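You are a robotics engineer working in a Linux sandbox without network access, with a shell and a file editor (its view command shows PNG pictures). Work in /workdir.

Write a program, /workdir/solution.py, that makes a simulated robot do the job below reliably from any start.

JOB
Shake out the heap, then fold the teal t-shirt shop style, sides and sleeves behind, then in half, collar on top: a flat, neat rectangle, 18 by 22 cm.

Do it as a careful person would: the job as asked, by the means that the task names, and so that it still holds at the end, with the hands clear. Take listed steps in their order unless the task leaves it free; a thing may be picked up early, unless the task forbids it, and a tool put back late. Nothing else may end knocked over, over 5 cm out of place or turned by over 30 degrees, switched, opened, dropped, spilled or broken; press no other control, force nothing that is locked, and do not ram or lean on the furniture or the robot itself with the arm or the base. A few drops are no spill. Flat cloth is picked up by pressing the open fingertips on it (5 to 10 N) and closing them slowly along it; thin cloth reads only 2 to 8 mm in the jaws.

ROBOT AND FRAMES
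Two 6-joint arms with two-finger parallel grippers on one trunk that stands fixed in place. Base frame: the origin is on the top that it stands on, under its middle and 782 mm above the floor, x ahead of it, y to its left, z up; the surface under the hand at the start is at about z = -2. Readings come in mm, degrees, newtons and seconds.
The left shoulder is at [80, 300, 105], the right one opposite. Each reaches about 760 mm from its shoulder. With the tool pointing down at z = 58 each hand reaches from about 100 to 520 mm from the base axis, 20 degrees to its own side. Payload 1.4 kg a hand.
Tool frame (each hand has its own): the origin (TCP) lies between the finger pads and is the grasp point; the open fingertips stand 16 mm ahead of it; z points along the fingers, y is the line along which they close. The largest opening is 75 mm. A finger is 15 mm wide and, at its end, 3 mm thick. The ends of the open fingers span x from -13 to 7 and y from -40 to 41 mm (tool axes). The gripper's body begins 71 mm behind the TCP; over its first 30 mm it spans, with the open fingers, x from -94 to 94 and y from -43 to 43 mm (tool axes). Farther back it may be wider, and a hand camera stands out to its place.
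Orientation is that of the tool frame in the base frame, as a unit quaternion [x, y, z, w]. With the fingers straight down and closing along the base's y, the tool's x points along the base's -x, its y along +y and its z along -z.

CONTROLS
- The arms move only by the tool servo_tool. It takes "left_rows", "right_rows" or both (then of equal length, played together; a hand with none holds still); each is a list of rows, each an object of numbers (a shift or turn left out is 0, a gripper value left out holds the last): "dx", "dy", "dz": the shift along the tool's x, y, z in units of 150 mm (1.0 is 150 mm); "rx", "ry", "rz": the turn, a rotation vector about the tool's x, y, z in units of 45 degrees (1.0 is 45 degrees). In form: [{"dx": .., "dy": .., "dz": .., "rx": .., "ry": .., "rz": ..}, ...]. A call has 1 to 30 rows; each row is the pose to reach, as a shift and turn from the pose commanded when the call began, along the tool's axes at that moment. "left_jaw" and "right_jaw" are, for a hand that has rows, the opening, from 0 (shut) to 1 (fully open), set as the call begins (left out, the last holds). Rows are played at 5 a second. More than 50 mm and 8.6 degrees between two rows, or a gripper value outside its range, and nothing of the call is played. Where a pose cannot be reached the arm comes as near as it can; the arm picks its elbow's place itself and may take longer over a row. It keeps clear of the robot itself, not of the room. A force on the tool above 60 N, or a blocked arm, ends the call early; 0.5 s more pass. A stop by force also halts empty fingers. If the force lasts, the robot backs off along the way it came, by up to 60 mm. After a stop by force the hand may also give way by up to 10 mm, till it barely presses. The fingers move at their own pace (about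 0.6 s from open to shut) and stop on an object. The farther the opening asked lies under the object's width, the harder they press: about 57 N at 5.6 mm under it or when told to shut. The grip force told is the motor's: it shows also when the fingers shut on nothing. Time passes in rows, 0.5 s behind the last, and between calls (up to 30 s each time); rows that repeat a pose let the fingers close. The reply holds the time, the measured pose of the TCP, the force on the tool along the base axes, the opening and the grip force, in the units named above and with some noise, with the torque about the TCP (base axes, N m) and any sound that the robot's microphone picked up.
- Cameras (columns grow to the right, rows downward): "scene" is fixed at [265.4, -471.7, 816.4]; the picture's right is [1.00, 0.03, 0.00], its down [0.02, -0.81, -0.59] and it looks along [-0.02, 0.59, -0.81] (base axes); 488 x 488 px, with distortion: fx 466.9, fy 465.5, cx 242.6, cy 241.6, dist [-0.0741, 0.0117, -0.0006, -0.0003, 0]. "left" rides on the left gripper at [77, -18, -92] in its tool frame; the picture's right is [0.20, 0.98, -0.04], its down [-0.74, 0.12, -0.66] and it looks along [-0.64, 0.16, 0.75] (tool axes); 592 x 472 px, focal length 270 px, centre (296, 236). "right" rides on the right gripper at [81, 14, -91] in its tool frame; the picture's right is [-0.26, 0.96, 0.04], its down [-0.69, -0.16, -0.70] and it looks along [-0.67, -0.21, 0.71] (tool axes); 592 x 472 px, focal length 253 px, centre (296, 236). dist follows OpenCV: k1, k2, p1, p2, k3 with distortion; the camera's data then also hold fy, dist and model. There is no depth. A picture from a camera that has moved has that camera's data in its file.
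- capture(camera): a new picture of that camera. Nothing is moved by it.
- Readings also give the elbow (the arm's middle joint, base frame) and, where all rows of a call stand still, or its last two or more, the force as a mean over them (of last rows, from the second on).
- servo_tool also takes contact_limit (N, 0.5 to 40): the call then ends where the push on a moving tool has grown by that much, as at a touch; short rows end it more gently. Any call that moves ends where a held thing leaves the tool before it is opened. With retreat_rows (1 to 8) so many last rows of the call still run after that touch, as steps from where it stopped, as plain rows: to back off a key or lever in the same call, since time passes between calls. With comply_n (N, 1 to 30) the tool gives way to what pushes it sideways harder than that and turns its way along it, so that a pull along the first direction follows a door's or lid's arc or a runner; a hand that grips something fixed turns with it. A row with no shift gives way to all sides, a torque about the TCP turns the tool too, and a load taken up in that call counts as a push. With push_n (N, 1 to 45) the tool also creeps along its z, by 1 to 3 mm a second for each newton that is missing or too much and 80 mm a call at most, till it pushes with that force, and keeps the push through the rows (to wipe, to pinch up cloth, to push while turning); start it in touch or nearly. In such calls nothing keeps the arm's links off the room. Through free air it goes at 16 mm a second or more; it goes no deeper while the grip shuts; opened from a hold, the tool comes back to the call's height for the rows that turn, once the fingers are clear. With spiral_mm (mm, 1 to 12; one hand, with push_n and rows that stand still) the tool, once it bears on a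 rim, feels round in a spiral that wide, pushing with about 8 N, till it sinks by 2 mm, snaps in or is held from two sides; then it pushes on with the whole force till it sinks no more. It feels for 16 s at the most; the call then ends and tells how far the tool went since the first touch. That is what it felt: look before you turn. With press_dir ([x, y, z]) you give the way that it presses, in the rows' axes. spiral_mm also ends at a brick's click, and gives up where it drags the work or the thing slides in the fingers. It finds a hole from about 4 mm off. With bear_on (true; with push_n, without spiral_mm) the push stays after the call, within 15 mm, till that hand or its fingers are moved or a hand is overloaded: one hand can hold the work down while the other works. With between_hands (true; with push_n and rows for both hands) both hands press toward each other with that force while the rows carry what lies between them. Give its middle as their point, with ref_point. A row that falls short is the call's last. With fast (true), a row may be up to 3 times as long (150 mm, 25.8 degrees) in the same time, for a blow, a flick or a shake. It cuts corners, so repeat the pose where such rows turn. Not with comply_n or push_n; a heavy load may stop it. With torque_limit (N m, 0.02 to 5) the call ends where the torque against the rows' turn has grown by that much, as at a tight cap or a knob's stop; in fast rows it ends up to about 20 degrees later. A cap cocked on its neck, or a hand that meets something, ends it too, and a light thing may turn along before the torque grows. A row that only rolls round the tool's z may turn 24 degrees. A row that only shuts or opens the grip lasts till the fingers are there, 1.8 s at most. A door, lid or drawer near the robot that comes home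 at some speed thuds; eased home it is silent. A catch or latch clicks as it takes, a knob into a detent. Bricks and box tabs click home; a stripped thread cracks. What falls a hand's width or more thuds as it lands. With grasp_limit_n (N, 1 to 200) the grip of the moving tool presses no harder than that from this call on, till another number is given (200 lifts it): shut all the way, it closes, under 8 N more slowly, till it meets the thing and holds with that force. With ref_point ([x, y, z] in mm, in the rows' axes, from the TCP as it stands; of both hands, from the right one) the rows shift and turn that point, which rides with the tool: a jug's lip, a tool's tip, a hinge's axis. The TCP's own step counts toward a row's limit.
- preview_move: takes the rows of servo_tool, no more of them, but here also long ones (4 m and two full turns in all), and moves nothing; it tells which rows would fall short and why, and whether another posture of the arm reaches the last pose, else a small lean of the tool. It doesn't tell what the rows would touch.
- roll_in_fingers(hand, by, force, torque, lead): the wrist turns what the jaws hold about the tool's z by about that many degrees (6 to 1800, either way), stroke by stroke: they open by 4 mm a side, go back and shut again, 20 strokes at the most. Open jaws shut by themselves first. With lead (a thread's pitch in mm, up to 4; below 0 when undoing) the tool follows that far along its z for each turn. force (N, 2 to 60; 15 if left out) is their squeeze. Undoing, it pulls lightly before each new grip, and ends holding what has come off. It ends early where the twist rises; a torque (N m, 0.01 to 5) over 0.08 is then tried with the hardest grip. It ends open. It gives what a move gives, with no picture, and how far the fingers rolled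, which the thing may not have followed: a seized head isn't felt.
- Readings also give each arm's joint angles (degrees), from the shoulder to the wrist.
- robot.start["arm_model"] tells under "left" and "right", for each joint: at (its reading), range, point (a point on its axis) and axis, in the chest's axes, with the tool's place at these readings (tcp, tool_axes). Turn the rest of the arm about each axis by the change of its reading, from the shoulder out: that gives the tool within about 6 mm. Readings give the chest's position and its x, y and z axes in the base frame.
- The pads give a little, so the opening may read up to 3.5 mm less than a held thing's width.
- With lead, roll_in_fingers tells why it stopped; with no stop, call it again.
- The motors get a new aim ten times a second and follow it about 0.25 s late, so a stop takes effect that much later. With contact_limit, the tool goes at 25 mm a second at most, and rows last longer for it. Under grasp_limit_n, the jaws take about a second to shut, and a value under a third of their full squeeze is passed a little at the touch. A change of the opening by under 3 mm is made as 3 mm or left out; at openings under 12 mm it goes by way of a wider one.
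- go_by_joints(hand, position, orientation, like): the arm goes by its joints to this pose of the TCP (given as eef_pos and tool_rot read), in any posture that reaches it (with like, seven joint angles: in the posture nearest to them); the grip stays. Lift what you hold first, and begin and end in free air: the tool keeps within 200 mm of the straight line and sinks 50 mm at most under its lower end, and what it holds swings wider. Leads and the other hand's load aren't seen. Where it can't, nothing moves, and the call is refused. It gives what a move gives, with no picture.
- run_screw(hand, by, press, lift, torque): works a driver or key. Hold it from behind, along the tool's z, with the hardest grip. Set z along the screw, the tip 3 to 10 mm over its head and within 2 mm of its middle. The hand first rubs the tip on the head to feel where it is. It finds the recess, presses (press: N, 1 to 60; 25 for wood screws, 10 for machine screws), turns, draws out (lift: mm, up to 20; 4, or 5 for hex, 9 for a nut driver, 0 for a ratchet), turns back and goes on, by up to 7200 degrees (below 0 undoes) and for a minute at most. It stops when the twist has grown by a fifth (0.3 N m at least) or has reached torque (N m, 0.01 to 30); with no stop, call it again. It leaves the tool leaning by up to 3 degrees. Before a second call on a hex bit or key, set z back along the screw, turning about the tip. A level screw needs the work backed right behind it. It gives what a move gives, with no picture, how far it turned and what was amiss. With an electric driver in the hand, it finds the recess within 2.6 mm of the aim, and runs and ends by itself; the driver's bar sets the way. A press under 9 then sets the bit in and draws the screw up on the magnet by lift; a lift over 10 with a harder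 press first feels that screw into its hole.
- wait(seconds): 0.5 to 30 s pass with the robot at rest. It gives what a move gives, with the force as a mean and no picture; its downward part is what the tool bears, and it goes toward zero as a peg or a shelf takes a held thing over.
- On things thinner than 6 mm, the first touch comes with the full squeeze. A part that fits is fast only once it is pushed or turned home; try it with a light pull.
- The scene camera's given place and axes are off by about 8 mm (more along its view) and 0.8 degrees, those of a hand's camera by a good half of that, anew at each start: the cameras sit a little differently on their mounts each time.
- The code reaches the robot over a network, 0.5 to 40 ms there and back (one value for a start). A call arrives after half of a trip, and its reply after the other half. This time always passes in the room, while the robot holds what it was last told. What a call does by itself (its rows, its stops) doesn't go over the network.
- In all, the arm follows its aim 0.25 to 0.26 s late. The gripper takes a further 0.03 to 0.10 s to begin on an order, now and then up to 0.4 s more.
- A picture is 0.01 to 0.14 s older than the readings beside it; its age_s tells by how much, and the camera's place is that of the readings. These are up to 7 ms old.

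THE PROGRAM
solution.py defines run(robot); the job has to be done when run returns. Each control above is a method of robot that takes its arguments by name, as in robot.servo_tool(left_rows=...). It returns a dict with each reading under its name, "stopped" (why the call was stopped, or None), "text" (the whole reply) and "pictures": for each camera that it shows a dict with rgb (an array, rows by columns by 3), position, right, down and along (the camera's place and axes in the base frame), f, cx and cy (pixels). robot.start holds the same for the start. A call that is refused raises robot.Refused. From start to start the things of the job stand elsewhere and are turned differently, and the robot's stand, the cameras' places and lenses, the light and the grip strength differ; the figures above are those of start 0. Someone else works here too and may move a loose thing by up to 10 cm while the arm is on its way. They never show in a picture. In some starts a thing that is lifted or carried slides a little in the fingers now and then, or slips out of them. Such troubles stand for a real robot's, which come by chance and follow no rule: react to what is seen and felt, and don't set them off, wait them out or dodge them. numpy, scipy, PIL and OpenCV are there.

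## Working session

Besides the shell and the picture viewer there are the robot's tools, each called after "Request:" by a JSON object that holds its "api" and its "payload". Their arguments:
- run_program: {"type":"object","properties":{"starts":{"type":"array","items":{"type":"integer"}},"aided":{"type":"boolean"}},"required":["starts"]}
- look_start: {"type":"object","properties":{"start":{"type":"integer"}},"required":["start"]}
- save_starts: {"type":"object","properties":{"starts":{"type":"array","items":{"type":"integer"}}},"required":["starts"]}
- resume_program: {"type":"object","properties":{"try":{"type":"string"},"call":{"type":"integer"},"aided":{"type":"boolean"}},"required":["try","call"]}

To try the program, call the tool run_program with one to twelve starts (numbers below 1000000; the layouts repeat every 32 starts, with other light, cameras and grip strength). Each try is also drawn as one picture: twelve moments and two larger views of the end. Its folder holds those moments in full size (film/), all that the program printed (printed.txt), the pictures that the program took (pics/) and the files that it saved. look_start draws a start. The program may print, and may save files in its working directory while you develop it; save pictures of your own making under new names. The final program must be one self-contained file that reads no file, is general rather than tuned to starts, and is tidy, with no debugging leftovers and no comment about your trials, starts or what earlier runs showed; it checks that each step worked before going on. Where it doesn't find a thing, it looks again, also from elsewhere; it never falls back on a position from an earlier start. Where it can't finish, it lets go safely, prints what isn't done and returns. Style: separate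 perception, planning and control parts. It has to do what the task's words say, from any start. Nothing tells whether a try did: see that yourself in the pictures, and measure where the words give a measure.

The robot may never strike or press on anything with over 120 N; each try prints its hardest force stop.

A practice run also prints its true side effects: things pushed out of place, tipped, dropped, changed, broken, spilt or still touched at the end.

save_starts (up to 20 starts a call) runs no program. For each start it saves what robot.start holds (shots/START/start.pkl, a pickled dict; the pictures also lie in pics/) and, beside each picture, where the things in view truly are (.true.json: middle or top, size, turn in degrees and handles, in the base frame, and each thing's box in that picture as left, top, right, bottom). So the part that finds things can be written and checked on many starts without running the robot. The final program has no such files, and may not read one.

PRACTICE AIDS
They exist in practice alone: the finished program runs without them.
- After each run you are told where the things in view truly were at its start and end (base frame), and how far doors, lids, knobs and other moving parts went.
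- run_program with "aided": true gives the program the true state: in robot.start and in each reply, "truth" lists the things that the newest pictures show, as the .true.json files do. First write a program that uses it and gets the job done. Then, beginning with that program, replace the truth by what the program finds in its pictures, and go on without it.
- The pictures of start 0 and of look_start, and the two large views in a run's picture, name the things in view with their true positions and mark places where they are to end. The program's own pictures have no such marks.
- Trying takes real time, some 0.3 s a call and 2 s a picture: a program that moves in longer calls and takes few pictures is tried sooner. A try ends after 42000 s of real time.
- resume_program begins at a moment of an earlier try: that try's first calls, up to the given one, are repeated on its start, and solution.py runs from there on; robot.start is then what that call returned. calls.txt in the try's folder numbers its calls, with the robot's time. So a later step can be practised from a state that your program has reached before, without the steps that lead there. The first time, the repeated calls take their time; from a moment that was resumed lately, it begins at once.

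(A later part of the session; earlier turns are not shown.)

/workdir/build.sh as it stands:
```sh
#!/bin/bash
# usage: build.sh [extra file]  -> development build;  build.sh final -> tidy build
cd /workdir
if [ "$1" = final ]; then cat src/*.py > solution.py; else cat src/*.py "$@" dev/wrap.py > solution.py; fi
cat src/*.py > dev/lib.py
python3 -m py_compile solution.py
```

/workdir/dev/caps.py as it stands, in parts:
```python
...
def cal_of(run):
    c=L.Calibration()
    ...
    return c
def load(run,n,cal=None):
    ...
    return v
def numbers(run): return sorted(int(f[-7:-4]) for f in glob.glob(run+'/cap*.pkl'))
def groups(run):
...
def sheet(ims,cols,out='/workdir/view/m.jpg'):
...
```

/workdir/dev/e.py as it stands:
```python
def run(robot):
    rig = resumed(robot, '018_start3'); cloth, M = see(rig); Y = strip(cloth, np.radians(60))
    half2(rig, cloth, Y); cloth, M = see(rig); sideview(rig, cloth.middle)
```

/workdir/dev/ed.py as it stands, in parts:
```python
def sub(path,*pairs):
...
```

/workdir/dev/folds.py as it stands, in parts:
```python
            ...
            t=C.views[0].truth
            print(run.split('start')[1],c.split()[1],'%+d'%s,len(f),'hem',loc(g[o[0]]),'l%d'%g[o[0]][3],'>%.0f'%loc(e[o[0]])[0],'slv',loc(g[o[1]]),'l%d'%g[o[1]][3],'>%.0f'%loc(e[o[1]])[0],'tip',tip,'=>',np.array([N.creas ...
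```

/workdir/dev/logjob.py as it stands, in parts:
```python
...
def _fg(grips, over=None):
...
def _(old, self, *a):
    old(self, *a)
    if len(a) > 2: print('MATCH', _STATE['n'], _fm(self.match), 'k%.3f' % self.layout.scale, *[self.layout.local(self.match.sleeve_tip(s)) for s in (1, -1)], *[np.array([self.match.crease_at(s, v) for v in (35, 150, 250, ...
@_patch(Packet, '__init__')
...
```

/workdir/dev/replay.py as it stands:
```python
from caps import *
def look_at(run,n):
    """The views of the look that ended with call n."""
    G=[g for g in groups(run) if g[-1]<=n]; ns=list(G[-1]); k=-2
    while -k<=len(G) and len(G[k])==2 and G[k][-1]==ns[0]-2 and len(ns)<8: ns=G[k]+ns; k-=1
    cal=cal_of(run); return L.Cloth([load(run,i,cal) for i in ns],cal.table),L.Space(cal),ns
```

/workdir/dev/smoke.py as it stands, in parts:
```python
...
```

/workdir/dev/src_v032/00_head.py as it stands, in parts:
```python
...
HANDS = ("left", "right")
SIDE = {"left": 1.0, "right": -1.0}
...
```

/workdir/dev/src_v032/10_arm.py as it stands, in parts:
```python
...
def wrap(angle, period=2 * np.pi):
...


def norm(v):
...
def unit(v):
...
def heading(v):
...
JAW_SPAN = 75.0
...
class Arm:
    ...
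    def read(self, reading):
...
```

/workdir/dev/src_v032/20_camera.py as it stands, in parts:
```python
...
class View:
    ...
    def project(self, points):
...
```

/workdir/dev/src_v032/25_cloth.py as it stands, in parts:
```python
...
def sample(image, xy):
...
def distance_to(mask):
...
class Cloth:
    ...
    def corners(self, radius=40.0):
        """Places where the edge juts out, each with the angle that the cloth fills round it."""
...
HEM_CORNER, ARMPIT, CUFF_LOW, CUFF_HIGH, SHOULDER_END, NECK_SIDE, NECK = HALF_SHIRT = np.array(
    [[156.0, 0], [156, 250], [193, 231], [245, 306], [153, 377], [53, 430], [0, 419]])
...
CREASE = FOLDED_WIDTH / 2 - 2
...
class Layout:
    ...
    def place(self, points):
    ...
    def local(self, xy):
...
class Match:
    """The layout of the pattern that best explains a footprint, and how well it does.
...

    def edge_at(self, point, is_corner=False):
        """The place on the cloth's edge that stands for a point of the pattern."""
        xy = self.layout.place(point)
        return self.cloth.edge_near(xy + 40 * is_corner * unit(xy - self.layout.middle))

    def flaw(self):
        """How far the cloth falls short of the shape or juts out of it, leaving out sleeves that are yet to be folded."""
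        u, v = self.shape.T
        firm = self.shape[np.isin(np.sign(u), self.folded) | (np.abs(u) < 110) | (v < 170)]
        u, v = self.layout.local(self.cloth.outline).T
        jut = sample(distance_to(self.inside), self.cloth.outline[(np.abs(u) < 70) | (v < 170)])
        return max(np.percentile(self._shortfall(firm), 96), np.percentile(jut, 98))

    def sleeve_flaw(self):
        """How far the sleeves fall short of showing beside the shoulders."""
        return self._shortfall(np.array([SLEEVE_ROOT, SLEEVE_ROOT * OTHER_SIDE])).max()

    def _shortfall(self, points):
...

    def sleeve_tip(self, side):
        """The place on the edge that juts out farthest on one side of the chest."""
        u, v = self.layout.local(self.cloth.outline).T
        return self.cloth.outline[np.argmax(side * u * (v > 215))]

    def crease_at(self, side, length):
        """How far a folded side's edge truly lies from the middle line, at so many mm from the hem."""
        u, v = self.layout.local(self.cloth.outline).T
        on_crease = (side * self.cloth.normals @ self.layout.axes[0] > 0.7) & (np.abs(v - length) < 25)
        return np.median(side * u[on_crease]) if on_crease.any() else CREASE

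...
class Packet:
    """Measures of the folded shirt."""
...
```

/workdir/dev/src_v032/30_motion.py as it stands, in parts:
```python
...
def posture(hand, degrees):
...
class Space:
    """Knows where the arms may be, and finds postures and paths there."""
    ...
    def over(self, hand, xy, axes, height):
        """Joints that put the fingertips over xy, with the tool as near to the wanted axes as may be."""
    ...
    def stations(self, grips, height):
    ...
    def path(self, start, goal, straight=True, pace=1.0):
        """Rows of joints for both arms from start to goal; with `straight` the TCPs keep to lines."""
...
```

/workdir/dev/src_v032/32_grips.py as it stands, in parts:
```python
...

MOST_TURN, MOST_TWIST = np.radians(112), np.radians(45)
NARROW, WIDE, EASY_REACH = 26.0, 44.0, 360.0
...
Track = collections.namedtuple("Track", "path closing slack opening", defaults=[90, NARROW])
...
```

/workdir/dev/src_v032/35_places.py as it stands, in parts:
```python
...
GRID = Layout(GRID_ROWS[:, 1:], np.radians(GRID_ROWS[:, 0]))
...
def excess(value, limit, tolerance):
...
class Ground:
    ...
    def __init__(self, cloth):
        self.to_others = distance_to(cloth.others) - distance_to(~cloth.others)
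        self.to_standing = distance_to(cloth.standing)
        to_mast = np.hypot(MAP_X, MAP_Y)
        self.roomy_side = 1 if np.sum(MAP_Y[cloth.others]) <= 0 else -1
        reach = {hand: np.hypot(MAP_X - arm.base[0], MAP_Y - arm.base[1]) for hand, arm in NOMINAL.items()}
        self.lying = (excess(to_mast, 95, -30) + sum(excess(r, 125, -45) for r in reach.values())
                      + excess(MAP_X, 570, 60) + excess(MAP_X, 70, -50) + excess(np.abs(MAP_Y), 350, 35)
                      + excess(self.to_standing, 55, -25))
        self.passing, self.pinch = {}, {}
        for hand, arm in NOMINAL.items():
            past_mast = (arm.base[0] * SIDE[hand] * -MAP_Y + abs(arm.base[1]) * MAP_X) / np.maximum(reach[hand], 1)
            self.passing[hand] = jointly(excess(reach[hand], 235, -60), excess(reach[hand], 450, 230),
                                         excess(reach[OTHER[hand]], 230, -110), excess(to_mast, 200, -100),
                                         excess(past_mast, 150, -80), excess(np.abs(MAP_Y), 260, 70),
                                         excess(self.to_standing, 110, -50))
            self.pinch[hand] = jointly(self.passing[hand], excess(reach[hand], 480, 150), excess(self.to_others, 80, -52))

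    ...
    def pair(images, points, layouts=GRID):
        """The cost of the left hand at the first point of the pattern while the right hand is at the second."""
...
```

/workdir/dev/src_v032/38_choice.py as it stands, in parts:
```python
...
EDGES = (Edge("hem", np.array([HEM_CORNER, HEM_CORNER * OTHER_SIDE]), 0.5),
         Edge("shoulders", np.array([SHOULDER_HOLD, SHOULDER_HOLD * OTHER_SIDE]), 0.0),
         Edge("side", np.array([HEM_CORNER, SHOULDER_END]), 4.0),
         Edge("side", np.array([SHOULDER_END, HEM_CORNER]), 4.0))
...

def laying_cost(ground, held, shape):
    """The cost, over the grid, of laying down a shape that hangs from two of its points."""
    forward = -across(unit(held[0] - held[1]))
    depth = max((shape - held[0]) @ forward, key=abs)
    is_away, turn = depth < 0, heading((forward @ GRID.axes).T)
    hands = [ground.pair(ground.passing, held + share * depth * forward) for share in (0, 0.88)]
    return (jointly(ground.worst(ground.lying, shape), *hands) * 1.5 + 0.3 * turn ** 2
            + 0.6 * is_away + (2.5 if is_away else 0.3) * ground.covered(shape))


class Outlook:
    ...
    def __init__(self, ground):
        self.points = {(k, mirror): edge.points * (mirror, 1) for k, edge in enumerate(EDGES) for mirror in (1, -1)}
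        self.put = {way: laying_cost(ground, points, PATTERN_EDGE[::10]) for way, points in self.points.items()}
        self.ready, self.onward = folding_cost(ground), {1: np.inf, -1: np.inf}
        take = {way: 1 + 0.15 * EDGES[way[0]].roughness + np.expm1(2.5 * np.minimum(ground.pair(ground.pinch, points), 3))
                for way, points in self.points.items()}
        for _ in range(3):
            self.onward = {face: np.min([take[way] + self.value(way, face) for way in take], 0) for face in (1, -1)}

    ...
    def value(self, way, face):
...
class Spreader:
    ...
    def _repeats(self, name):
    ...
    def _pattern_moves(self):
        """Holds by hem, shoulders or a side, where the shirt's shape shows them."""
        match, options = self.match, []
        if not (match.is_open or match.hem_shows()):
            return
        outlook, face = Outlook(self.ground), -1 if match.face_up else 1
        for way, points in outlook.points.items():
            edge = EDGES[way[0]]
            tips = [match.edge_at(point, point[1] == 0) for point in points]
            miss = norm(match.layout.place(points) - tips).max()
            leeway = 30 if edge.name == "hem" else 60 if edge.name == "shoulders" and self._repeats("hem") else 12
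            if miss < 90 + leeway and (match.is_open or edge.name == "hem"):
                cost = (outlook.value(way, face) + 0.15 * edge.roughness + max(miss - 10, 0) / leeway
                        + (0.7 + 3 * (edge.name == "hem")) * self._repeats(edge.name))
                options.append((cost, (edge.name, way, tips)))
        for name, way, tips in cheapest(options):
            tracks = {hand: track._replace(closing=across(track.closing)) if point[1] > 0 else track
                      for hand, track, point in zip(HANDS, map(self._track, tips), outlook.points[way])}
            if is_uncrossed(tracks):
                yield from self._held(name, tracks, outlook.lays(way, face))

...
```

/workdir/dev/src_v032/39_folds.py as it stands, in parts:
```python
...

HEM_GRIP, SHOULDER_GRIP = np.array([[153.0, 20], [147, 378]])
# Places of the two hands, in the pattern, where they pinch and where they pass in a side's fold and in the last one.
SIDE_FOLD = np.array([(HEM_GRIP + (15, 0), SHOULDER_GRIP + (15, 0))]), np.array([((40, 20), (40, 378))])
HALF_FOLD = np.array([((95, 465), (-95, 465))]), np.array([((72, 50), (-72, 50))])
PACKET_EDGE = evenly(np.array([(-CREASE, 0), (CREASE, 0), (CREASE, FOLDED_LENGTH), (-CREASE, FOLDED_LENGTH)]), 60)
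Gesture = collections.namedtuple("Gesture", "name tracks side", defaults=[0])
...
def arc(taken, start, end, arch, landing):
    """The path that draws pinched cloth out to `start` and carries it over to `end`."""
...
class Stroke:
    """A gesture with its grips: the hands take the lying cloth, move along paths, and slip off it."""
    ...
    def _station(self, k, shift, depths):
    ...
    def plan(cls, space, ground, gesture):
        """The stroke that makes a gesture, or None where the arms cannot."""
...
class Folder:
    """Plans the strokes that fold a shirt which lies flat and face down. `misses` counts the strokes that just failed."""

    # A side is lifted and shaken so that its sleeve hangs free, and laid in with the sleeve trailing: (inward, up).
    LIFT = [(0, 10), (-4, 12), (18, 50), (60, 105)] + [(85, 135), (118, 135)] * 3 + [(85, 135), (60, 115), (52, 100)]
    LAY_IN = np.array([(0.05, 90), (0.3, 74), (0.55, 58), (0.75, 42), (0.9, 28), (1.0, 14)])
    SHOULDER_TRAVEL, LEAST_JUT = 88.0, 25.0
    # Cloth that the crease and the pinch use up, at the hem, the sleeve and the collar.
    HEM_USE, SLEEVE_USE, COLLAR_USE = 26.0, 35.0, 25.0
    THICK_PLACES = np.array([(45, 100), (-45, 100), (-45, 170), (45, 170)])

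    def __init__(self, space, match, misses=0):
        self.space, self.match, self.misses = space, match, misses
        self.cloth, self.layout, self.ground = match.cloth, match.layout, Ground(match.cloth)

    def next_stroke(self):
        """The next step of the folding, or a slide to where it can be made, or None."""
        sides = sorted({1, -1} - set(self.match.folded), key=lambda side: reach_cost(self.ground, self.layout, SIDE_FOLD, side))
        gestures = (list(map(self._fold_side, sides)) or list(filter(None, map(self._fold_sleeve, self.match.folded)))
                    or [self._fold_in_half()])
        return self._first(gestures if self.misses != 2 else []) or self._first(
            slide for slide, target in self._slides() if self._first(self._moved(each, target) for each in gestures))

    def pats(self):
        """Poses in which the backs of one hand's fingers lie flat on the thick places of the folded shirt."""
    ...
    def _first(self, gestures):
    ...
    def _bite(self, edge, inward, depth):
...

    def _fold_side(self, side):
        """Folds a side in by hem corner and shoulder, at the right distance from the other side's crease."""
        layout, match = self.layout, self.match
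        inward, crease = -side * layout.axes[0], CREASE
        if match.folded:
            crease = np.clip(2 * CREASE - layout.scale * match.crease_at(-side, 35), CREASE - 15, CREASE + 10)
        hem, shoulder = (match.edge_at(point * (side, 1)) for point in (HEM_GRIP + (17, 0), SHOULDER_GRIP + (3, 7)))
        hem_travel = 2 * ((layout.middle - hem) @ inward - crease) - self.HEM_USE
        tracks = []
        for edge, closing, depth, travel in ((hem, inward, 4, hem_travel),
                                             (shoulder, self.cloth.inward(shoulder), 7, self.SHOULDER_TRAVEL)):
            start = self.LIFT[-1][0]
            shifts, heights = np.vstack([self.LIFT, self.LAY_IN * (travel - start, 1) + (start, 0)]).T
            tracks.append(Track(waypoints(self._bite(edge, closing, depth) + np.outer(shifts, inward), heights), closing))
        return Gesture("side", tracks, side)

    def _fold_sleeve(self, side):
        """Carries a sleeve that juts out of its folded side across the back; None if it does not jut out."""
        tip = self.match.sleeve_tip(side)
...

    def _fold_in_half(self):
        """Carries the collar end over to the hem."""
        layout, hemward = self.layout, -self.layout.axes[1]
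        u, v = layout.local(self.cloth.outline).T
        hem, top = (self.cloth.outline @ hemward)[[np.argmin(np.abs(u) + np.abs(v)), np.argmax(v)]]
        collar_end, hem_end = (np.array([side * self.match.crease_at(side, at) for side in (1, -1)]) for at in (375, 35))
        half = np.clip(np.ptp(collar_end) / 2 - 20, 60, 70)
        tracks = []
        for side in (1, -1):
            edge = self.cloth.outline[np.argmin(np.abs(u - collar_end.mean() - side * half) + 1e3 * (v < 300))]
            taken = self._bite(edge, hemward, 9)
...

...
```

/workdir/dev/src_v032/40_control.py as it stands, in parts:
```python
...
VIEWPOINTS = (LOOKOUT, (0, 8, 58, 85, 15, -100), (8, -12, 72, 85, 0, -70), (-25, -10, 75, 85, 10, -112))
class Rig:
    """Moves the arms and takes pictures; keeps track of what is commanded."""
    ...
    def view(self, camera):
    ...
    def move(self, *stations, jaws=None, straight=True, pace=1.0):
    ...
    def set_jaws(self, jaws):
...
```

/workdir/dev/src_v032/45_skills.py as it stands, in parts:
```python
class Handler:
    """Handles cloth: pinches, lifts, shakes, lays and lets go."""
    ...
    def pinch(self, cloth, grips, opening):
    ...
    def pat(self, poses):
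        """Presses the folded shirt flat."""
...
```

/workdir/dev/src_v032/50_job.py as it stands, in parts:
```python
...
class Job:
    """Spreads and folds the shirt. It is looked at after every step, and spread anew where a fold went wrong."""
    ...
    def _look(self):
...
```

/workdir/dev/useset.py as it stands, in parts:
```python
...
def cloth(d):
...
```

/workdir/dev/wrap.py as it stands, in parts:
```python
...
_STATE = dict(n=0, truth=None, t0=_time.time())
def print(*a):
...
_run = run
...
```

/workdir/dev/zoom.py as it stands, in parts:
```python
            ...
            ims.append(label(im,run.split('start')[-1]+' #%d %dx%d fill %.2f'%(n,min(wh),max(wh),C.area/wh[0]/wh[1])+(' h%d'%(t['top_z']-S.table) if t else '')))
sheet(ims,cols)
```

```bash
cd /workdir/dev && python3 - <<'E'
from ed import sub
sub('src/25_cloth.py',('    def flaw(self):','    def sleeve_flaw'),'''    def flaw(self):
        """How far the cloth falls short of the shape or juts out of it, leaving out sleeves that are yet to be folded."""
        def counts(points):
            u, v = points.T
            return np.isin(np.sign(u), self.folded) | (np.abs(u) < 110) | (v < 170)

        jut = sample(distance_to(self.inside), self.cloth.outline[counts(self.layout.local(self.cloth.outline))])
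        return max(np.percentile(self._shortfall(self.shape[counts(self.shape)]), 96), np.percentile(jut, 98))

''',('    def sleeve_tip(self','    def crease_at'),'''    def cuff_corner(self, side):
        """The upper corner of a cuff, or None where the sleeve is doubled over."""
        for tip, angle in self.cloth.corners():
            point = self.layout.local(tip)
            if norm(point - CUFF_HIGH * (side, 1)) < 55 and point[1] > 278 and angle < np.radians(130):
                return tip
        return None

''','''    def edge_at(self''','''    def hem_is_neat(self):
        return self.on_edge[self.shape[:, 1] < 120].mean() > 0.92

    def edge_at(self''')
sub('src/32_grips.py','np.radians(112), np.radians(45)','np.radians(97), np.radians(45)')
sub('src/35_places.py','excess(self.to_standing, 110, -50))','excess(self.to_standing, 110, -25))')
sub('src/38_choice.py','''        take = {way: 1 + 0.15 * EDGES[way[0]].roughness + np.expm1(2.5 * np.minimum(ground.pair(ground.pinch, points), 3))
                for way, points in self.points.items()}''','''        take = {way: 1 + 0.15 * EDGES[way[0]].roughness + crossing_cost(points)
                + np.expm1(2.5 * np.minimum(ground.pair(ground.pinch, points), 3)) for way, points in self.points.items()}''',
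'''def laying_cost(''','''def crossing_cost(held, layouts=GRID):
    """Grows where the left and the right hand, at two points of the pattern, come to stand one behind the other."""
    turn = wrap(heading(((held[0] - held[1]) @ layouts.axes).T) - np.pi / 2)
    return excess(np.abs(np.degrees(turn)), 72, 14)


def laying_cost(''',
'''                cost = (outlook.value(way, face) + 0.15 * edge.roughness + max(miss - 10, 0) / leeway
                        + (0.7 + 3 * (edge.name == "hem")) * self._repeats(edge.name))
''','''                cost = (outlook.value(way, face) + 0.15 * edge.roughness + max(miss - 10, 0) / leeway
                        + 0.5 * crossing_cost(points, match.layout) + 0.7 * self._repeats(edge.name))
                if edge.name == "hem":
                    cost += 3 * self._repeats("hem") - 2 * only_top_is_untidy
''','''-1 if match.face_up else 1
''','''-1 if match.face_up else 1
        only_top_is_untidy = face == 1 and match.hem_is_neat() and match.flaw() < 45
''')
sub('src/39_folds.py',('HEM_GRIP, SHOULDER_GRIP =','HALF_FOLD ='),'''HEM_GRIP = np.array([153.0, 20.0])
# Places of the two hands, in the pattern, where they pinch and where they pass in a side's fold and in the last one.
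SIDE_FOLD = np.array([(HEM_GRIP + (15, 0), CUFF_HIGH)]), np.array([((40, 20), (-30, 306))])
''',('    # A side is lifted and shaken','    THICK_PLACES'),'''    # Cloth that the crease and the pinch use up, at the hem, the sleeve and the collar.
    HEM_USE, SLEEVE_USE, COLLAR_USE = 34.0, 48.0, 29.0
''',('        gestures = (list(map(self._fold_side','        return self._first(gestures'),'''        gestures = list(map(self._fold_side, sides)) or [self._fold_in_half()]
''',('    def _fold_side(self','    def _fold_in_half'),'''    def _fold_side(self, side):
        """Folds a side in by hem corner and sleeve, so that its crease runs parallel to the other side's."""
        layout, match = self.layout, self.match
        inward, creases = -side * layout.axes[0], np.full(2, CREASE)
        if match.folded:
            opposite = layout.scale * np.array([match.crease_at(-side, length) for length in (90, 300)])
            creases = np.clip(2 * CREASE - opposite, CREASE - 15, CREASE + 10)
        hem, cuff = match.edge_at((HEM_GRIP + (17, 0)) * (side, 1)), match.cuff_corner(side)
        sleeve = match.edge_at((290 * side, 310)) if cuff is None else cuff
        drawn_out = sleeve - 5 * inward if cuff is None else layout.place(CUFF_HIGH * (side, 1))
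        hem_flap, sleeve_flap = (layout.middle - [hem, drawn_out]) @ inward - creases
        taken = self._bite(hem, inward, 5)
        paths = (arc(taken, taken - 4 * inward, 2 * hem - taken + (2 * hem_flap - self.HEM_USE + 6) * inward, 1.1, 10),
                 arc(self._bite(sleeve, self.cloth.inward(sleeve), 8), drawn_out,
                     drawn_out + (2 * sleeve_flap - self.SLEEVE_USE) * inward, 0.8, 14))
        return Gesture("side", [Track(path, inward) for path in paths], side)

''')
sub('src/39_folds.py','HEM_USE + 6)','HEM_USE)','= 34.0, 48.0','= 28.0, 48.0')
sub('dev/logjob.py',"*[self.layout.local(self.match.sleeve_tip(s)) for s in (1, -1)], ","")
sub('dev/folds.py',"'jut%.0f'%loc(N.sleeve_tip(s),N)[0],","'f%.0f'%N.flaw(),")
E
cd .. && ./build.sh dev/logjob.py && cd dev && cat > t.py <<'E'
from replay import *
import re
for run in sorted(glob.glob('/workdir/runs/030_*')):
    ls=[l for l in open(run+'/log.txt') if l.startswith(('MATCH','PLAN'))]
    for a,b in zip(ls,ls[1:]):
        if b.startswith('PLAN HALVE') and a.startswith('MATCH'):
            n=int(a.split()[1]); h=float(re.search(r',(-?\d+)\)',a).group(1))
            C,S,_=look_at(run,n); F=L.Folder(S,L.Match(C,np.radians(h),(1,-1)),0); print(run[-2:],a.split()[5],end=' ')
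            for top in (45,30,20):
                L.LEANS=[x for x in (-30, -20, -10, 0, 10, 20, 30, 38, 45) if x<=top]
                s=L.Stroke.plan(S,F.ground,F._fold_in_half())
                print('|',s and ' '.join('f%.0f l%.0f'%(np.degrees(L.wrap(L.heading(g.axes[:,1])-np.pi/2-F.layout.hemward)),np.degrees(np.arcsin(-g.axes[2,0]))) for g in s.grips.values()),end=' ')
            Y=F.layout; tr=[]
            for side in (1,-1):
                p=Y.place((side*79,392)); tr.append(L.Track(L.arc(p,p,Y.place((side*79,60)),.6,18),Y.axes[0],45))
            s=L.Stroke.plan(S,F.ground,L.Gesture('halve',tr))
            print('| across',s and ' '.join('f%.0f l%.0f'%(np.degrees(L.wrap(L.heading(g.axes[:,1])-np.pi/2-F.layout.hemward)),np.degrees(np.arcsin(-g.axes[2,0]))) for g in s.grips.values()))
            break
E
python3 t.py
```

```text
34 D(327,46,45) | None | None | None | across f0 l-30 f-15 l20
37 D(395,-8,16) | f-90 l30 f75 l38 | None | None | across f15 l-20 f-0 l20
38 D(361,116,26) | None | None | None | across f15 l-20 f0 l20
39 D(330,36,47) | None | None | None | across f0 l-10 f-30 l-10
40 D(337,-27,27) | f-105 l30 f90 l38 | None | None | across f-150 l20 f-15 l-10
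42 D(358,24,27) | f-90 l38 f105 l38 | None | None | across f-0 l-30 f-0 l20
44 D(339,-16,28) | f-105 l38 f90 l38 | None | None | across f15 l-30 f0 l10
45 D(370,18,34) | f-90 l38 f75 l20 | None | None | across f15 l-20 f0 l20
49 D(351,-48,24) | f-105 l38 f75 l38 | None | None | across f-150 l20 f-15 l-10
52 D(347,38,49) | f-105 l38 f45 l38 | None | None | across f0 l-30 f-30 l20
57 D(349,21,54) | f-120 l38 f45 l38 | None | None | across f-0 l-30 f-30 l20
```

```bash
cd /workdir && ls dev | tr '\n' ' '; echo; tail -22 runs/029_start3/solution.py >/dev/null; for s in 34:318 39:254 40:282 42:239 44:278; do grep -B3 "^LOOK ${s#*:} " runs/030_start${s%:*}/log.txt | grep '^  #' | tail -2 | cut -c1-22 | tr '\n' ' '; echo; done; sed -n 270,279p runs/030_start44/calls.txt | cut -c1-100
```

```text
after.sh calib0.py calib1.py caps.py chain.py ctl0.py e.py ed.py exp1.py exp2.py exp3.py exp4.py exp5.py exp6.py fake.py feas.py feas2.py feas3.py fit.py folds.py grips.py height.py info.py kin.py layouts.pkl lib.py logjob.py looks.py mkset.py model.py mont.py outcomes.py pinches.py probe1.py probe2.py probe3.py probe4.py probe5.py replay.py res.py sc.py set.pkl sheet.py show.py simplan.py skills.py sleeves.py smoke.py smoke2.py src_v018 src_v030 src_v032 sum.sh t.py t1.py t10.py t11.py t12.py t13.py t14.py t15.py t2.py t3.py t4.py t5.py t6.py t7.py t8.py t9.py useset.py vcat.py why.py whylay.py wrap.py zoom.py 
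  #313 t365.2 w3796 l[   #316 t366.5 w3798 l[ 
  #249 t339.5 w3887 l[   #252 t340.6 w3889 l[ 
  #277 t377.3 w3902 l[   #280 t378.4 w3908 l[ 
  #234 t311.2 w3035 l[   #237 t312.3 w3037 l[ 
  #273 t380.5 w3840 l[   #276 t382.1 w3845 l[ 
270 375.9 s servo_tool
271 377.0 s servo_tool
272 378.4 s servo_tool
273 380.5 s servo_tool
274 380.6 s capture
275 380.6 s capture
276 382.1 s servo_tool
277 382.2 s capture
278 382.2 s capture
279 386.0 s servo_tool
```

```bash
cd /workdir/dev && cat > halve.py <<'E'


# ---------------- experiment: the last fold ----------------
def halve_gesture(F, phi, slack, inset=10, spread=3, landing=18, arch=0.6, use=29):
    layout, hemward = F.layout, -F.layout.axes[1]
    u, v = layout.local(F.cloth.outline).T
    hem, top = (F.cloth.outline @ hemward)[[np.argmin(np.abs(u) + np.abs(v)), np.argmax(v)]]
    collar_end, hem_end = (np.array([side * F.match.crease_at(side, at) for side in (1, -1)]) for at in (375, 35))
    tracks = []
    for side in (1, -1):
        out = side * layout.axes[0]
        closing = np.cos(np.radians(phi)) * hemward - np.sin(np.radians(phi)) * out
        corner = F.cloth.outline[np.argmax(side * u * 1.3 + v)]
        taken = corner + inset * unit(0.6 * hemward - out)
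        start = taken + spread * out
        travel = hem + top - 2 * taken @ hemward - use
        end = start + travel * hemward + (hem_end.mean() - collar_end.mean()) * layout.axes[0]
        tracks.append(Track(arc(taken, start, end, arch, landing), closing, slack))
    return Gesture("halve", tracks)
E
cat > t.py <<'E'
from replay import *
import re
exec(open('halve.py').read(),L.__dict__)
for run in sorted(glob.glob('/workdir/runs/030_*')):
    ls=[l for l in open(run+'/log.txt') if l.startswith(('MATCH','PLAN'))]
    for a,b in zip(ls,ls[1:]):
        if b.startswith('PLAN HALVE') and a.startswith('MATCH'):
            n=int(a.split()[1]); h=float(re.search(r',(-?\d+)\)',a).group(1))
            C,S,_=look_at(run,n); F=L.Folder(S,L.Match(C,np.radians(h),(1,-1)),0); print(run[-2:],a.split()[5],end=' ')
            for phi in (30,45,60):
                g=L.halve_gesture(F,phi,15); s=L.Stroke.plan(S,F.ground,g)
                print('|',s and ' '.join('f%.0f l%.0f'%(np.degrees(L.wrap(L.heading(g.axes[:,1])-np.pi/2-F.layout.hemward)),np.degrees(np.arcsin(-g.axes[2,0]))) for g in s.grips.values()),end=' ')
            print(*[F.layout.local(t.path[0,:2]).round() for t in g.tracks])
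            break
E
python3 t.py
```

```text
34 D(327,46,45) | None | f-120 l38 f-30 l10 | f-150 l38 f-30 l-20 [ 71. 408.] [-60. 416.]
37 D(395,-8,16) | f-120 l38 f105 l20 | f-120 l38 f-30 l10 | f-135 l30 f-15 l0 [ 71. 402.] [-73. 380.]
38 D(361,116,26) | None | f30 l-30 f-30 l10 | f30 l-30 f-30 l10 [ 80. 404.] [-62. 404.]
39 D(330,36,47) | None | f-120 l38 f-30 l10 | f-150 l38 f-30 l-10 [ 70. 418.] [-59. 421.]
40 D(337,-27,27) | f-120 l38 f-45 l0 | f-135 l38 f-45 l0 | f-150 l20 f-15 l0 [ 78. 412.] [-85. 396.]
42 D(358,24,27) | f-120 l38 f105 l38 | f-120 l38 f-30 l0 | f-135 l38 f-30 l-10 [ 73. 416.] [-51. 412.]
44 D(339,-16,28) | f-120 l38 f-45 l-10 | f-135 l30 f-30 l0 | f-135 l30 f-30 l0 [ 66. 408.] [-71. 414.]
45 D(370,18,34) | f-120 l38 f-45 l-10 | f-135 l30 f-30 l10 | f-135 l30 f-30 l10 [ 74. 408.] [-76. 400.]
49 D(351,-48,24) | f-120 l38 f-60 l-30 | f-135 l38 f-30 l0 | f-135 l38 f-30 l0 [ 64. 417.] [-75. 398.]
52 D(347,38,49) | None | None | None [ 48. 417.] [-69. 396.]
57 D(349,21,54) | f-120 l38 f-45 l0 | f-135 l30 f-30 l10 | f-150 l38 f-30 l10 [ 73. 404.] [-68. 420.]
```

```bash
cd /workdir && cat > dev/mkhalve.sh <<'S'
#!/bin/bash
# mkhalve.sh RUN HEADING 'gesture expr' 'exit angle' 'exit list' opening
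cd /workdir; cp dev/halve.py dev/e.py; cat >> dev/e.py <<E


def run(robot):
    rig = Rig(robot)
    rig.calibration.values = np.array($(python3 -c "import numpy as np; print(np.load('runs/$1/cal.npy').round(6).tolist())"))
    rig.space = Space(rig.calibration)
    job = Job(rig); _STATE['stroke'] = True
    F = Folder(rig.space, Match(job._look(), np.radians($2), (1, -1)), 0)
    s = Stroke.plan(rig.space, F.ground, $3)
    a = np.radians($4)
    s.exit = [{h: s._station(-1, far * (-np.cos(a) * F.layout.axes[1] + SIDE[h] * np.sin(a) * F.layout.axes[0]), dict.fromkeys(HANDS, -up))[h] for h in HANDS} for far, up in $5]
    print('PLAN HALVE', _fg(s.grips), *[p[-1] for p in s.paths.values()])
    job.handler.pinch(F.cloth, s.grips, NARROW)
    st = s.stations()
    rig.move(*st[:11]); rig.view('scene'); rig.move(*st[11:]); rig.view('scene'); rig.view('left'); rig.view('right')
    rig.set_jaws(dict.fromkeys(HANDS, $6 / JAW_SPAN))
    rig.move(*s.exit)
    _STATE['stroke'] = True; Packet(job._look())
    job.handler.pat(F.pats()); Packet(job._look())
E
./build.sh dev/logjob.py dev/e.py
S
chmod +x dev/mkhalve.sh; dev/mkhalve.sh 030_start44 28 'halve_gesture(F,45,15)' 35 '((8,0),(18,0),(26,8),(26,60))' 22; cd dev; cat > smoke3.py <<'E'
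exec(open('smoke.py').read().split('seq=')[0])
L.Handler.check_unmoved=lambda *a:None
C=replay.look_at('/workdir/runs/'+sys.argv[1],int(sys.argv[2]))[0]
def look(rig):
    rig.travel({h:L.posture(h,L.VIEWPOINTS[1]) for h in L.HANDS}); return C
L.Rig.look=look; L.Rig.view=lambda *a:None
L._run(R)
E
python3 smoke3.py 030_start44 278
```

```text
LOOK 0 a0.52
MATCH 0 a0.52 c0.97 f8 D(339,-16,28) +- k0.994 [80.  92.1 90.9 87.7 80.4] [86.  89.1 89.3 88.2 84.9]
PLAN HALVE l(139,-49 f-107 l30) r(198,-172 f-2 l0) [445.4 118.8  18.    0. ] [517.8  -4.2  18.    0. ]
LOOK 0 a0.52
NOTE packet 182x436 fill 0.94 front 0
PLAN PAT r(442,103 f47 l45)
LOOK 0 a0.52
NOTE packet 182x436 fill 0.94 front 0
```

Request:
{"api": "resume_program", "payload": {"try": "030_start44", "call": 276, "aided": true}}

```text
start 44: the program ran to its end; ended at 421 s after 37 calls; force stops 0; side effects: none; picture: runs/033_start44/film.png
truly, at the start (base frame, mm): teal t-shirt middle [309.0, 220.0, 25.0], its own corners (two of the hem, then the upper outer ends) [[345.0, 162.0, -2.0], [339.0, 206.0, 15.0], [397.0, 235.0, -3.0], [229.0, 154.0, -3.0]], the middle of its top edge [340.0, 314.0, 3.0], 20% lying open; green napkin middle [542.0, -290.0, -3.0], its own corners [[666.0, -434.0, -3.0], [687.0, -175.0, -3.0], [425.0, -151.0, -3.0], [404.0, -410.0, -3.0]], 100% lying open; lemon half middle [773.0, -217.0, 13.0], turned 133.0 degrees; wind-up lantern middle [786.0, -384.0, 71.0], turned 118.0 degrees; bean bowl middle [704.0, 41.0, 22.0], turned 86.0 degrees; near right chair middle [580.0, 223.0, -257.0], turned -4.0 degrees
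truly, at the end (base frame, mm): teal t-shirt middle [435.0, 45.0, 9.0], its own corners (two of the hem, then the upper outer ends) [[513.0, 108.0, 11.0], [523.0, 80.0, 10.0], [426.0, 98.0, 6.0], [405.0, 48.0, 9.0]], the middle of its top edge [536.0, 87.0, 7.0], 27% lying open; green napkin middle [542.0, -290.0, -3.0], its own corners [[666.0, -434.0, -3.0], [687.0, -175.0, -3.0], [426.0, -152.0, -3.0], [404.0, -410.0, -3.0]], 100% lying open; lantern crank middle [770.0, -353.0, 183.0], turned to 0.0 degrees (shut 0.0, open 360.0); bean bowl middle [704.0, 41.0, 22.0], turned 86.0 degrees
truly, parts that move: coffee mill drawer slides from 0 (shut) to 75 (open) mm: 0 at the start, 0 to 0 on the way, 0 at the end; lantern crank turns from 0 (shut) to 360 (open) degrees: 0 at the start, 0 to 0 on the way, 0 at the end
```

```bash
cd /workdir/dev && cat > afterhalve.sh <<'S'
#!/bin/bash
# afterhalve.sh NEW OLD
cd /workdir/dev; cp ../runs/$2/cal.npy ../runs/$1/; grep -vE "^MATCH" ../runs/$1/log.txt | awk '/PLAN HALVE/{p=9} /^  #/{if(p-->0) print; next} {print}' | cut -d'|' -f1 | cut -c1-120
python3 - <<E
import sys; sys.argv=['zoom.py','4','400','$1:-2+']
import os; os.environ['H']='150'
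s=open('zoom.py').read().replace('sheet(ims,cols)','')
exec(s)
N=[int(l.split()[1]) for l in open(run+'/log.txt') if l.startswith('LOOK')]
cs=sorted(int(f[-7:-4]) for f in glob.glob(run+'/cap*.pkl')); cal=cal_of(run)
for v in [load(run,n,cal) for n in cs if N[0]<n<N[1]]:
    if v.camera=='scene':
        p=v.project(np.r_[C.middle,40])[0].astype(int); a=np.pad(v.rgb,((100,100),(100,100),(0,0)))[p[1]+10:p[1]+190,p[0]:p[0]+180]; ims.append(cv2.resize(a,(400,400),interpolation=cv2.INTER_CUBIC))
sheet(ims,4)
E
S
chmod +x afterhalve.sh; ./afterhalve.sh 033_start44 030_start44
```

```text
LOOK 8 a0.52
PLAN HALVE l(138,-50 f-107 l30) r(196,-171 f-2 l0) [446.9 118.5  18.    0. ] [518.2  -2.2  18.    0. ]
  #9 t390.1 w2277 l[124 -64 97] F[-1 2 -0] w26.0 r[188 -169 86] F[1 0 0] w26.0 
  #12 t391.8 w2287 l[124 -68 27] F[-1 3 12] w25.8 r[189 -169 16] F[2 -1 17] w25.8 
  #13 t393.2 w2301 l[126 -72 27] F[0 1 7] w2.5 r[188 -163 16] F[1 1 15] w2.5 
  #14 t394.1 w2312 l[125 -67 36] F[0 0 -1] w2.5 r[189 -168 25] F[0 0 -1] w2.3 
  #15 t396.9 w2337 l[289 26 143] F[-1 -0 -1] w2.5 r[351 -84 137] F[-3 -2 -1] w2.3 
  #17 t399.3 w2363 l[448 114 41] F[0 0 2] w2.5 r[513 -3 33] F[4 4 2] w2.3 
  #21 t400.6 w2381 l[446 114 41] F[0 -0 2] w21.5 r[515 -3 36] F[3 2 0] w22.2 
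  #22 t402.1 w2397 l[458 140 97] F[-2 0 -2] w21.5 r[541 -9 94] F[-4 -3 -1] w22.2 
  #23 t405.3 w2407 l[273 126 357] F[-0 -1 -2] w21.5 r[273 -125 358] F[2 -1 1] w22.2 
LOOK 28 a0.20
NOTE packet 183x198 fill 0.96 front 1
PLAN PAT r(443,103 f47 l45)
LOOK 37 a0.22
NOTE packet 185x224 fill 0.93 front 1
```

View /workdir/view/m.jpg

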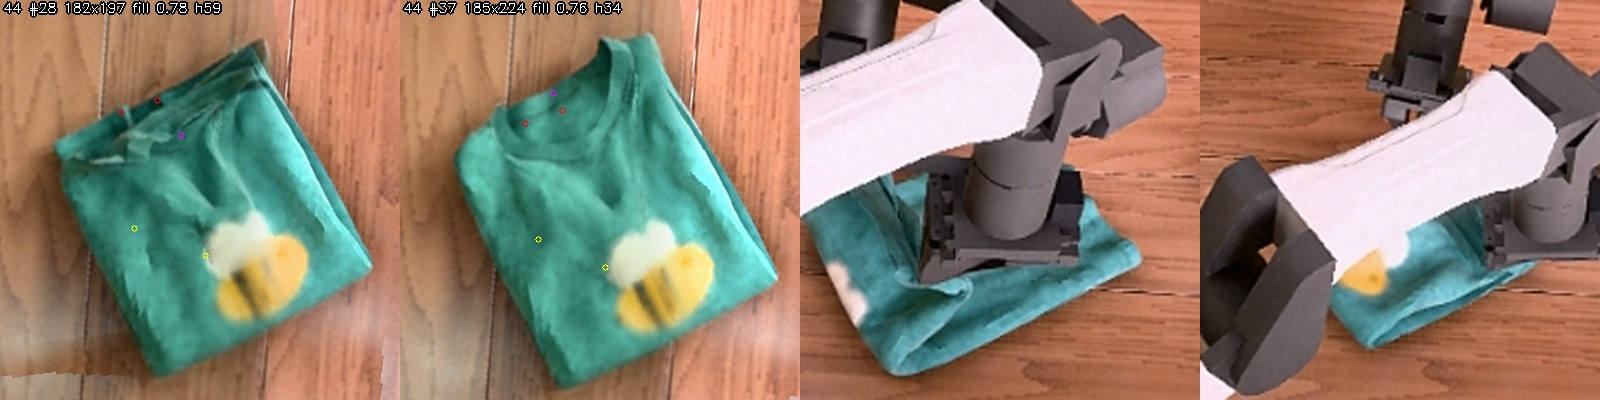

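```bash
cd /workdir && sed -i "s/rig.move(\*st\[:11\]); rig.view('scene'); rig.move(\*st\[11:\]); rig.view('scene'); /rig.move(*st); /" dev/mkhalve.sh && python3 - <<'E'
s=open('dev/afterhalve.sh').read()
i=s.index("for v in [load"); j=s.index("sheet(ims,4)")
s=s[:i]+"for n in [n for n in cs if N[0]+3<n<N[1]][:2]: ims.append(cv2.resize(load(run,n,cal).rgb[40:440,96:496],(400,400)))\n"+s[j:]
open('dev/afterhalve.sh','w').write(s.replace('p=9','p=7'))
E
dev/mkhalve.sh 030_start44 28 'halve_gesture(F,45,15,use=42)' 10 '((10,0),(25,0),(45,2),(50,15),(50,60))' 26
```

```text
(no output)
```

Request:
{"api": "resume_program", "payload": {"try": "030_start44", "call": 276, "aided": true}}

```text
start 44: the program ran to its end; ended at 427 s after 36 calls; force stops 0; side effects: none; picture: runs/034_start44/film.png
truly, at the start (base frame, mm): teal t-shirt middle [309.0, 220.0, 25.0], its own corners (two of the hem, then the upper outer ends) [[345.0, 162.0, -2.0], [339.0, 206.0, 15.0], [397.0, 235.0, -3.0], [229.0, 154.0, -3.0]], the middle of its top edge [340.0, 314.0, 3.0], 20% lying open; green napkin middle [542.0, -290.0, -3.0], its own corners [[666.0, -434.0, -3.0], [687.0, -175.0, -3.0], [425.0, -151.0, -3.0], [404.0, -410.0, -3.0]], 100% lying open; lemon half middle [773.0, -217.0, 13.0], turned 133.0 degrees; wind-up lantern middle [786.0, -384.0, 71.0], turned 118.0 degrees; bean bowl middle [704.0, 41.0, 22.0], turned 86.0 degrees; near right chair middle [580.0, 223.0, -257.0], turned -4.0 degrees
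truly, at the end (base frame, mm): teal t-shirt middle [433.0, 42.0, 9.0], its own corners (two of the hem, then the upper outer ends) [[511.0, 106.0, 11.0], [523.0, 79.0, 7.0], [422.0, 90.0, 7.0], [404.0, 45.0, 5.0]], the middle of its top edge [535.0, 81.0, 6.0], 26% lying open; green napkin middle [542.0, -290.0, -3.0], its own corners [[666.0, -434.0, -3.0], [687.0, -175.0, -3.0], [426.0, -152.0, -3.0], [404.0, -410.0, -3.0]], 100% lying open; lantern crank middle [770.0, -353.0, 183.0], turned to 0.0 degrees (shut 0.0, open 360.0); bean bowl middle [704.0, 41.0, 22.0], turned 86.0 degrees
truly, parts that move: lantern crank turns from 0 (shut) to 360 (open) degrees: 0 at the start, 0 to 0 on the way, 0 at the end; coffee mill drawer slides from 0 (shut) to 75 (open) mm: 0 at the start, 0 to 0 on the way, 0 at the end
```

```bash
cd /workdir/dev && ./afterhalve.sh 034_start44 030_start44
```

```text
LOOK 8 a0.52
PLAN HALVE l(136,-52 f-107 l30) r(197,-171 f-2 l0) [438.2 111.7  18.    0. ] [507. -10.  18.   0.]
  #9 t390.1 w9 l[122 -66 97] F[-1 1 0] w26.0 r[190 -169 86] F[0 -1 1] w26.0 
  #12 t391.8 w19 l[122 -70 27] F[-1 3 11] w25.8 r[190 -169 16] F[2 -1 17] w25.8 
  #13 t392.6 w26 l[122 -71 27] F[-1 3 11] w25.8 r[190 -169 16] F[1 -2 16] w25.8 
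  #14 t393.3 w33 l[122 -72 26] F[-1 5 12] w25.8 r[190 -169 16] F[1 -2 16] w25.8 
  #15 t398.9 w93 l[124 -76 27] F[-1 3 10] w2.5 r[189 -164 16] F[2 1 14] w4.0 
  #16 t399.8 w104 l[123 -69 36] F[1 -1 -1] w2.3 r[190 -168 25] F[1 1 -1] w3.2 
  #17 t404.4 w145 l[439 108 41] F[1 -2 1] w2.3 r[503 -9 36] F[-5 -2 1] w3.2 
LOOK 27 a0.21
NOTE packet 184x219 fill 0.94 front 1
PLAN PAT r(442,103 f47 l45)
LOOK 36 a0.22
NOTE packet 185x220 fill 0.94 front 1
```

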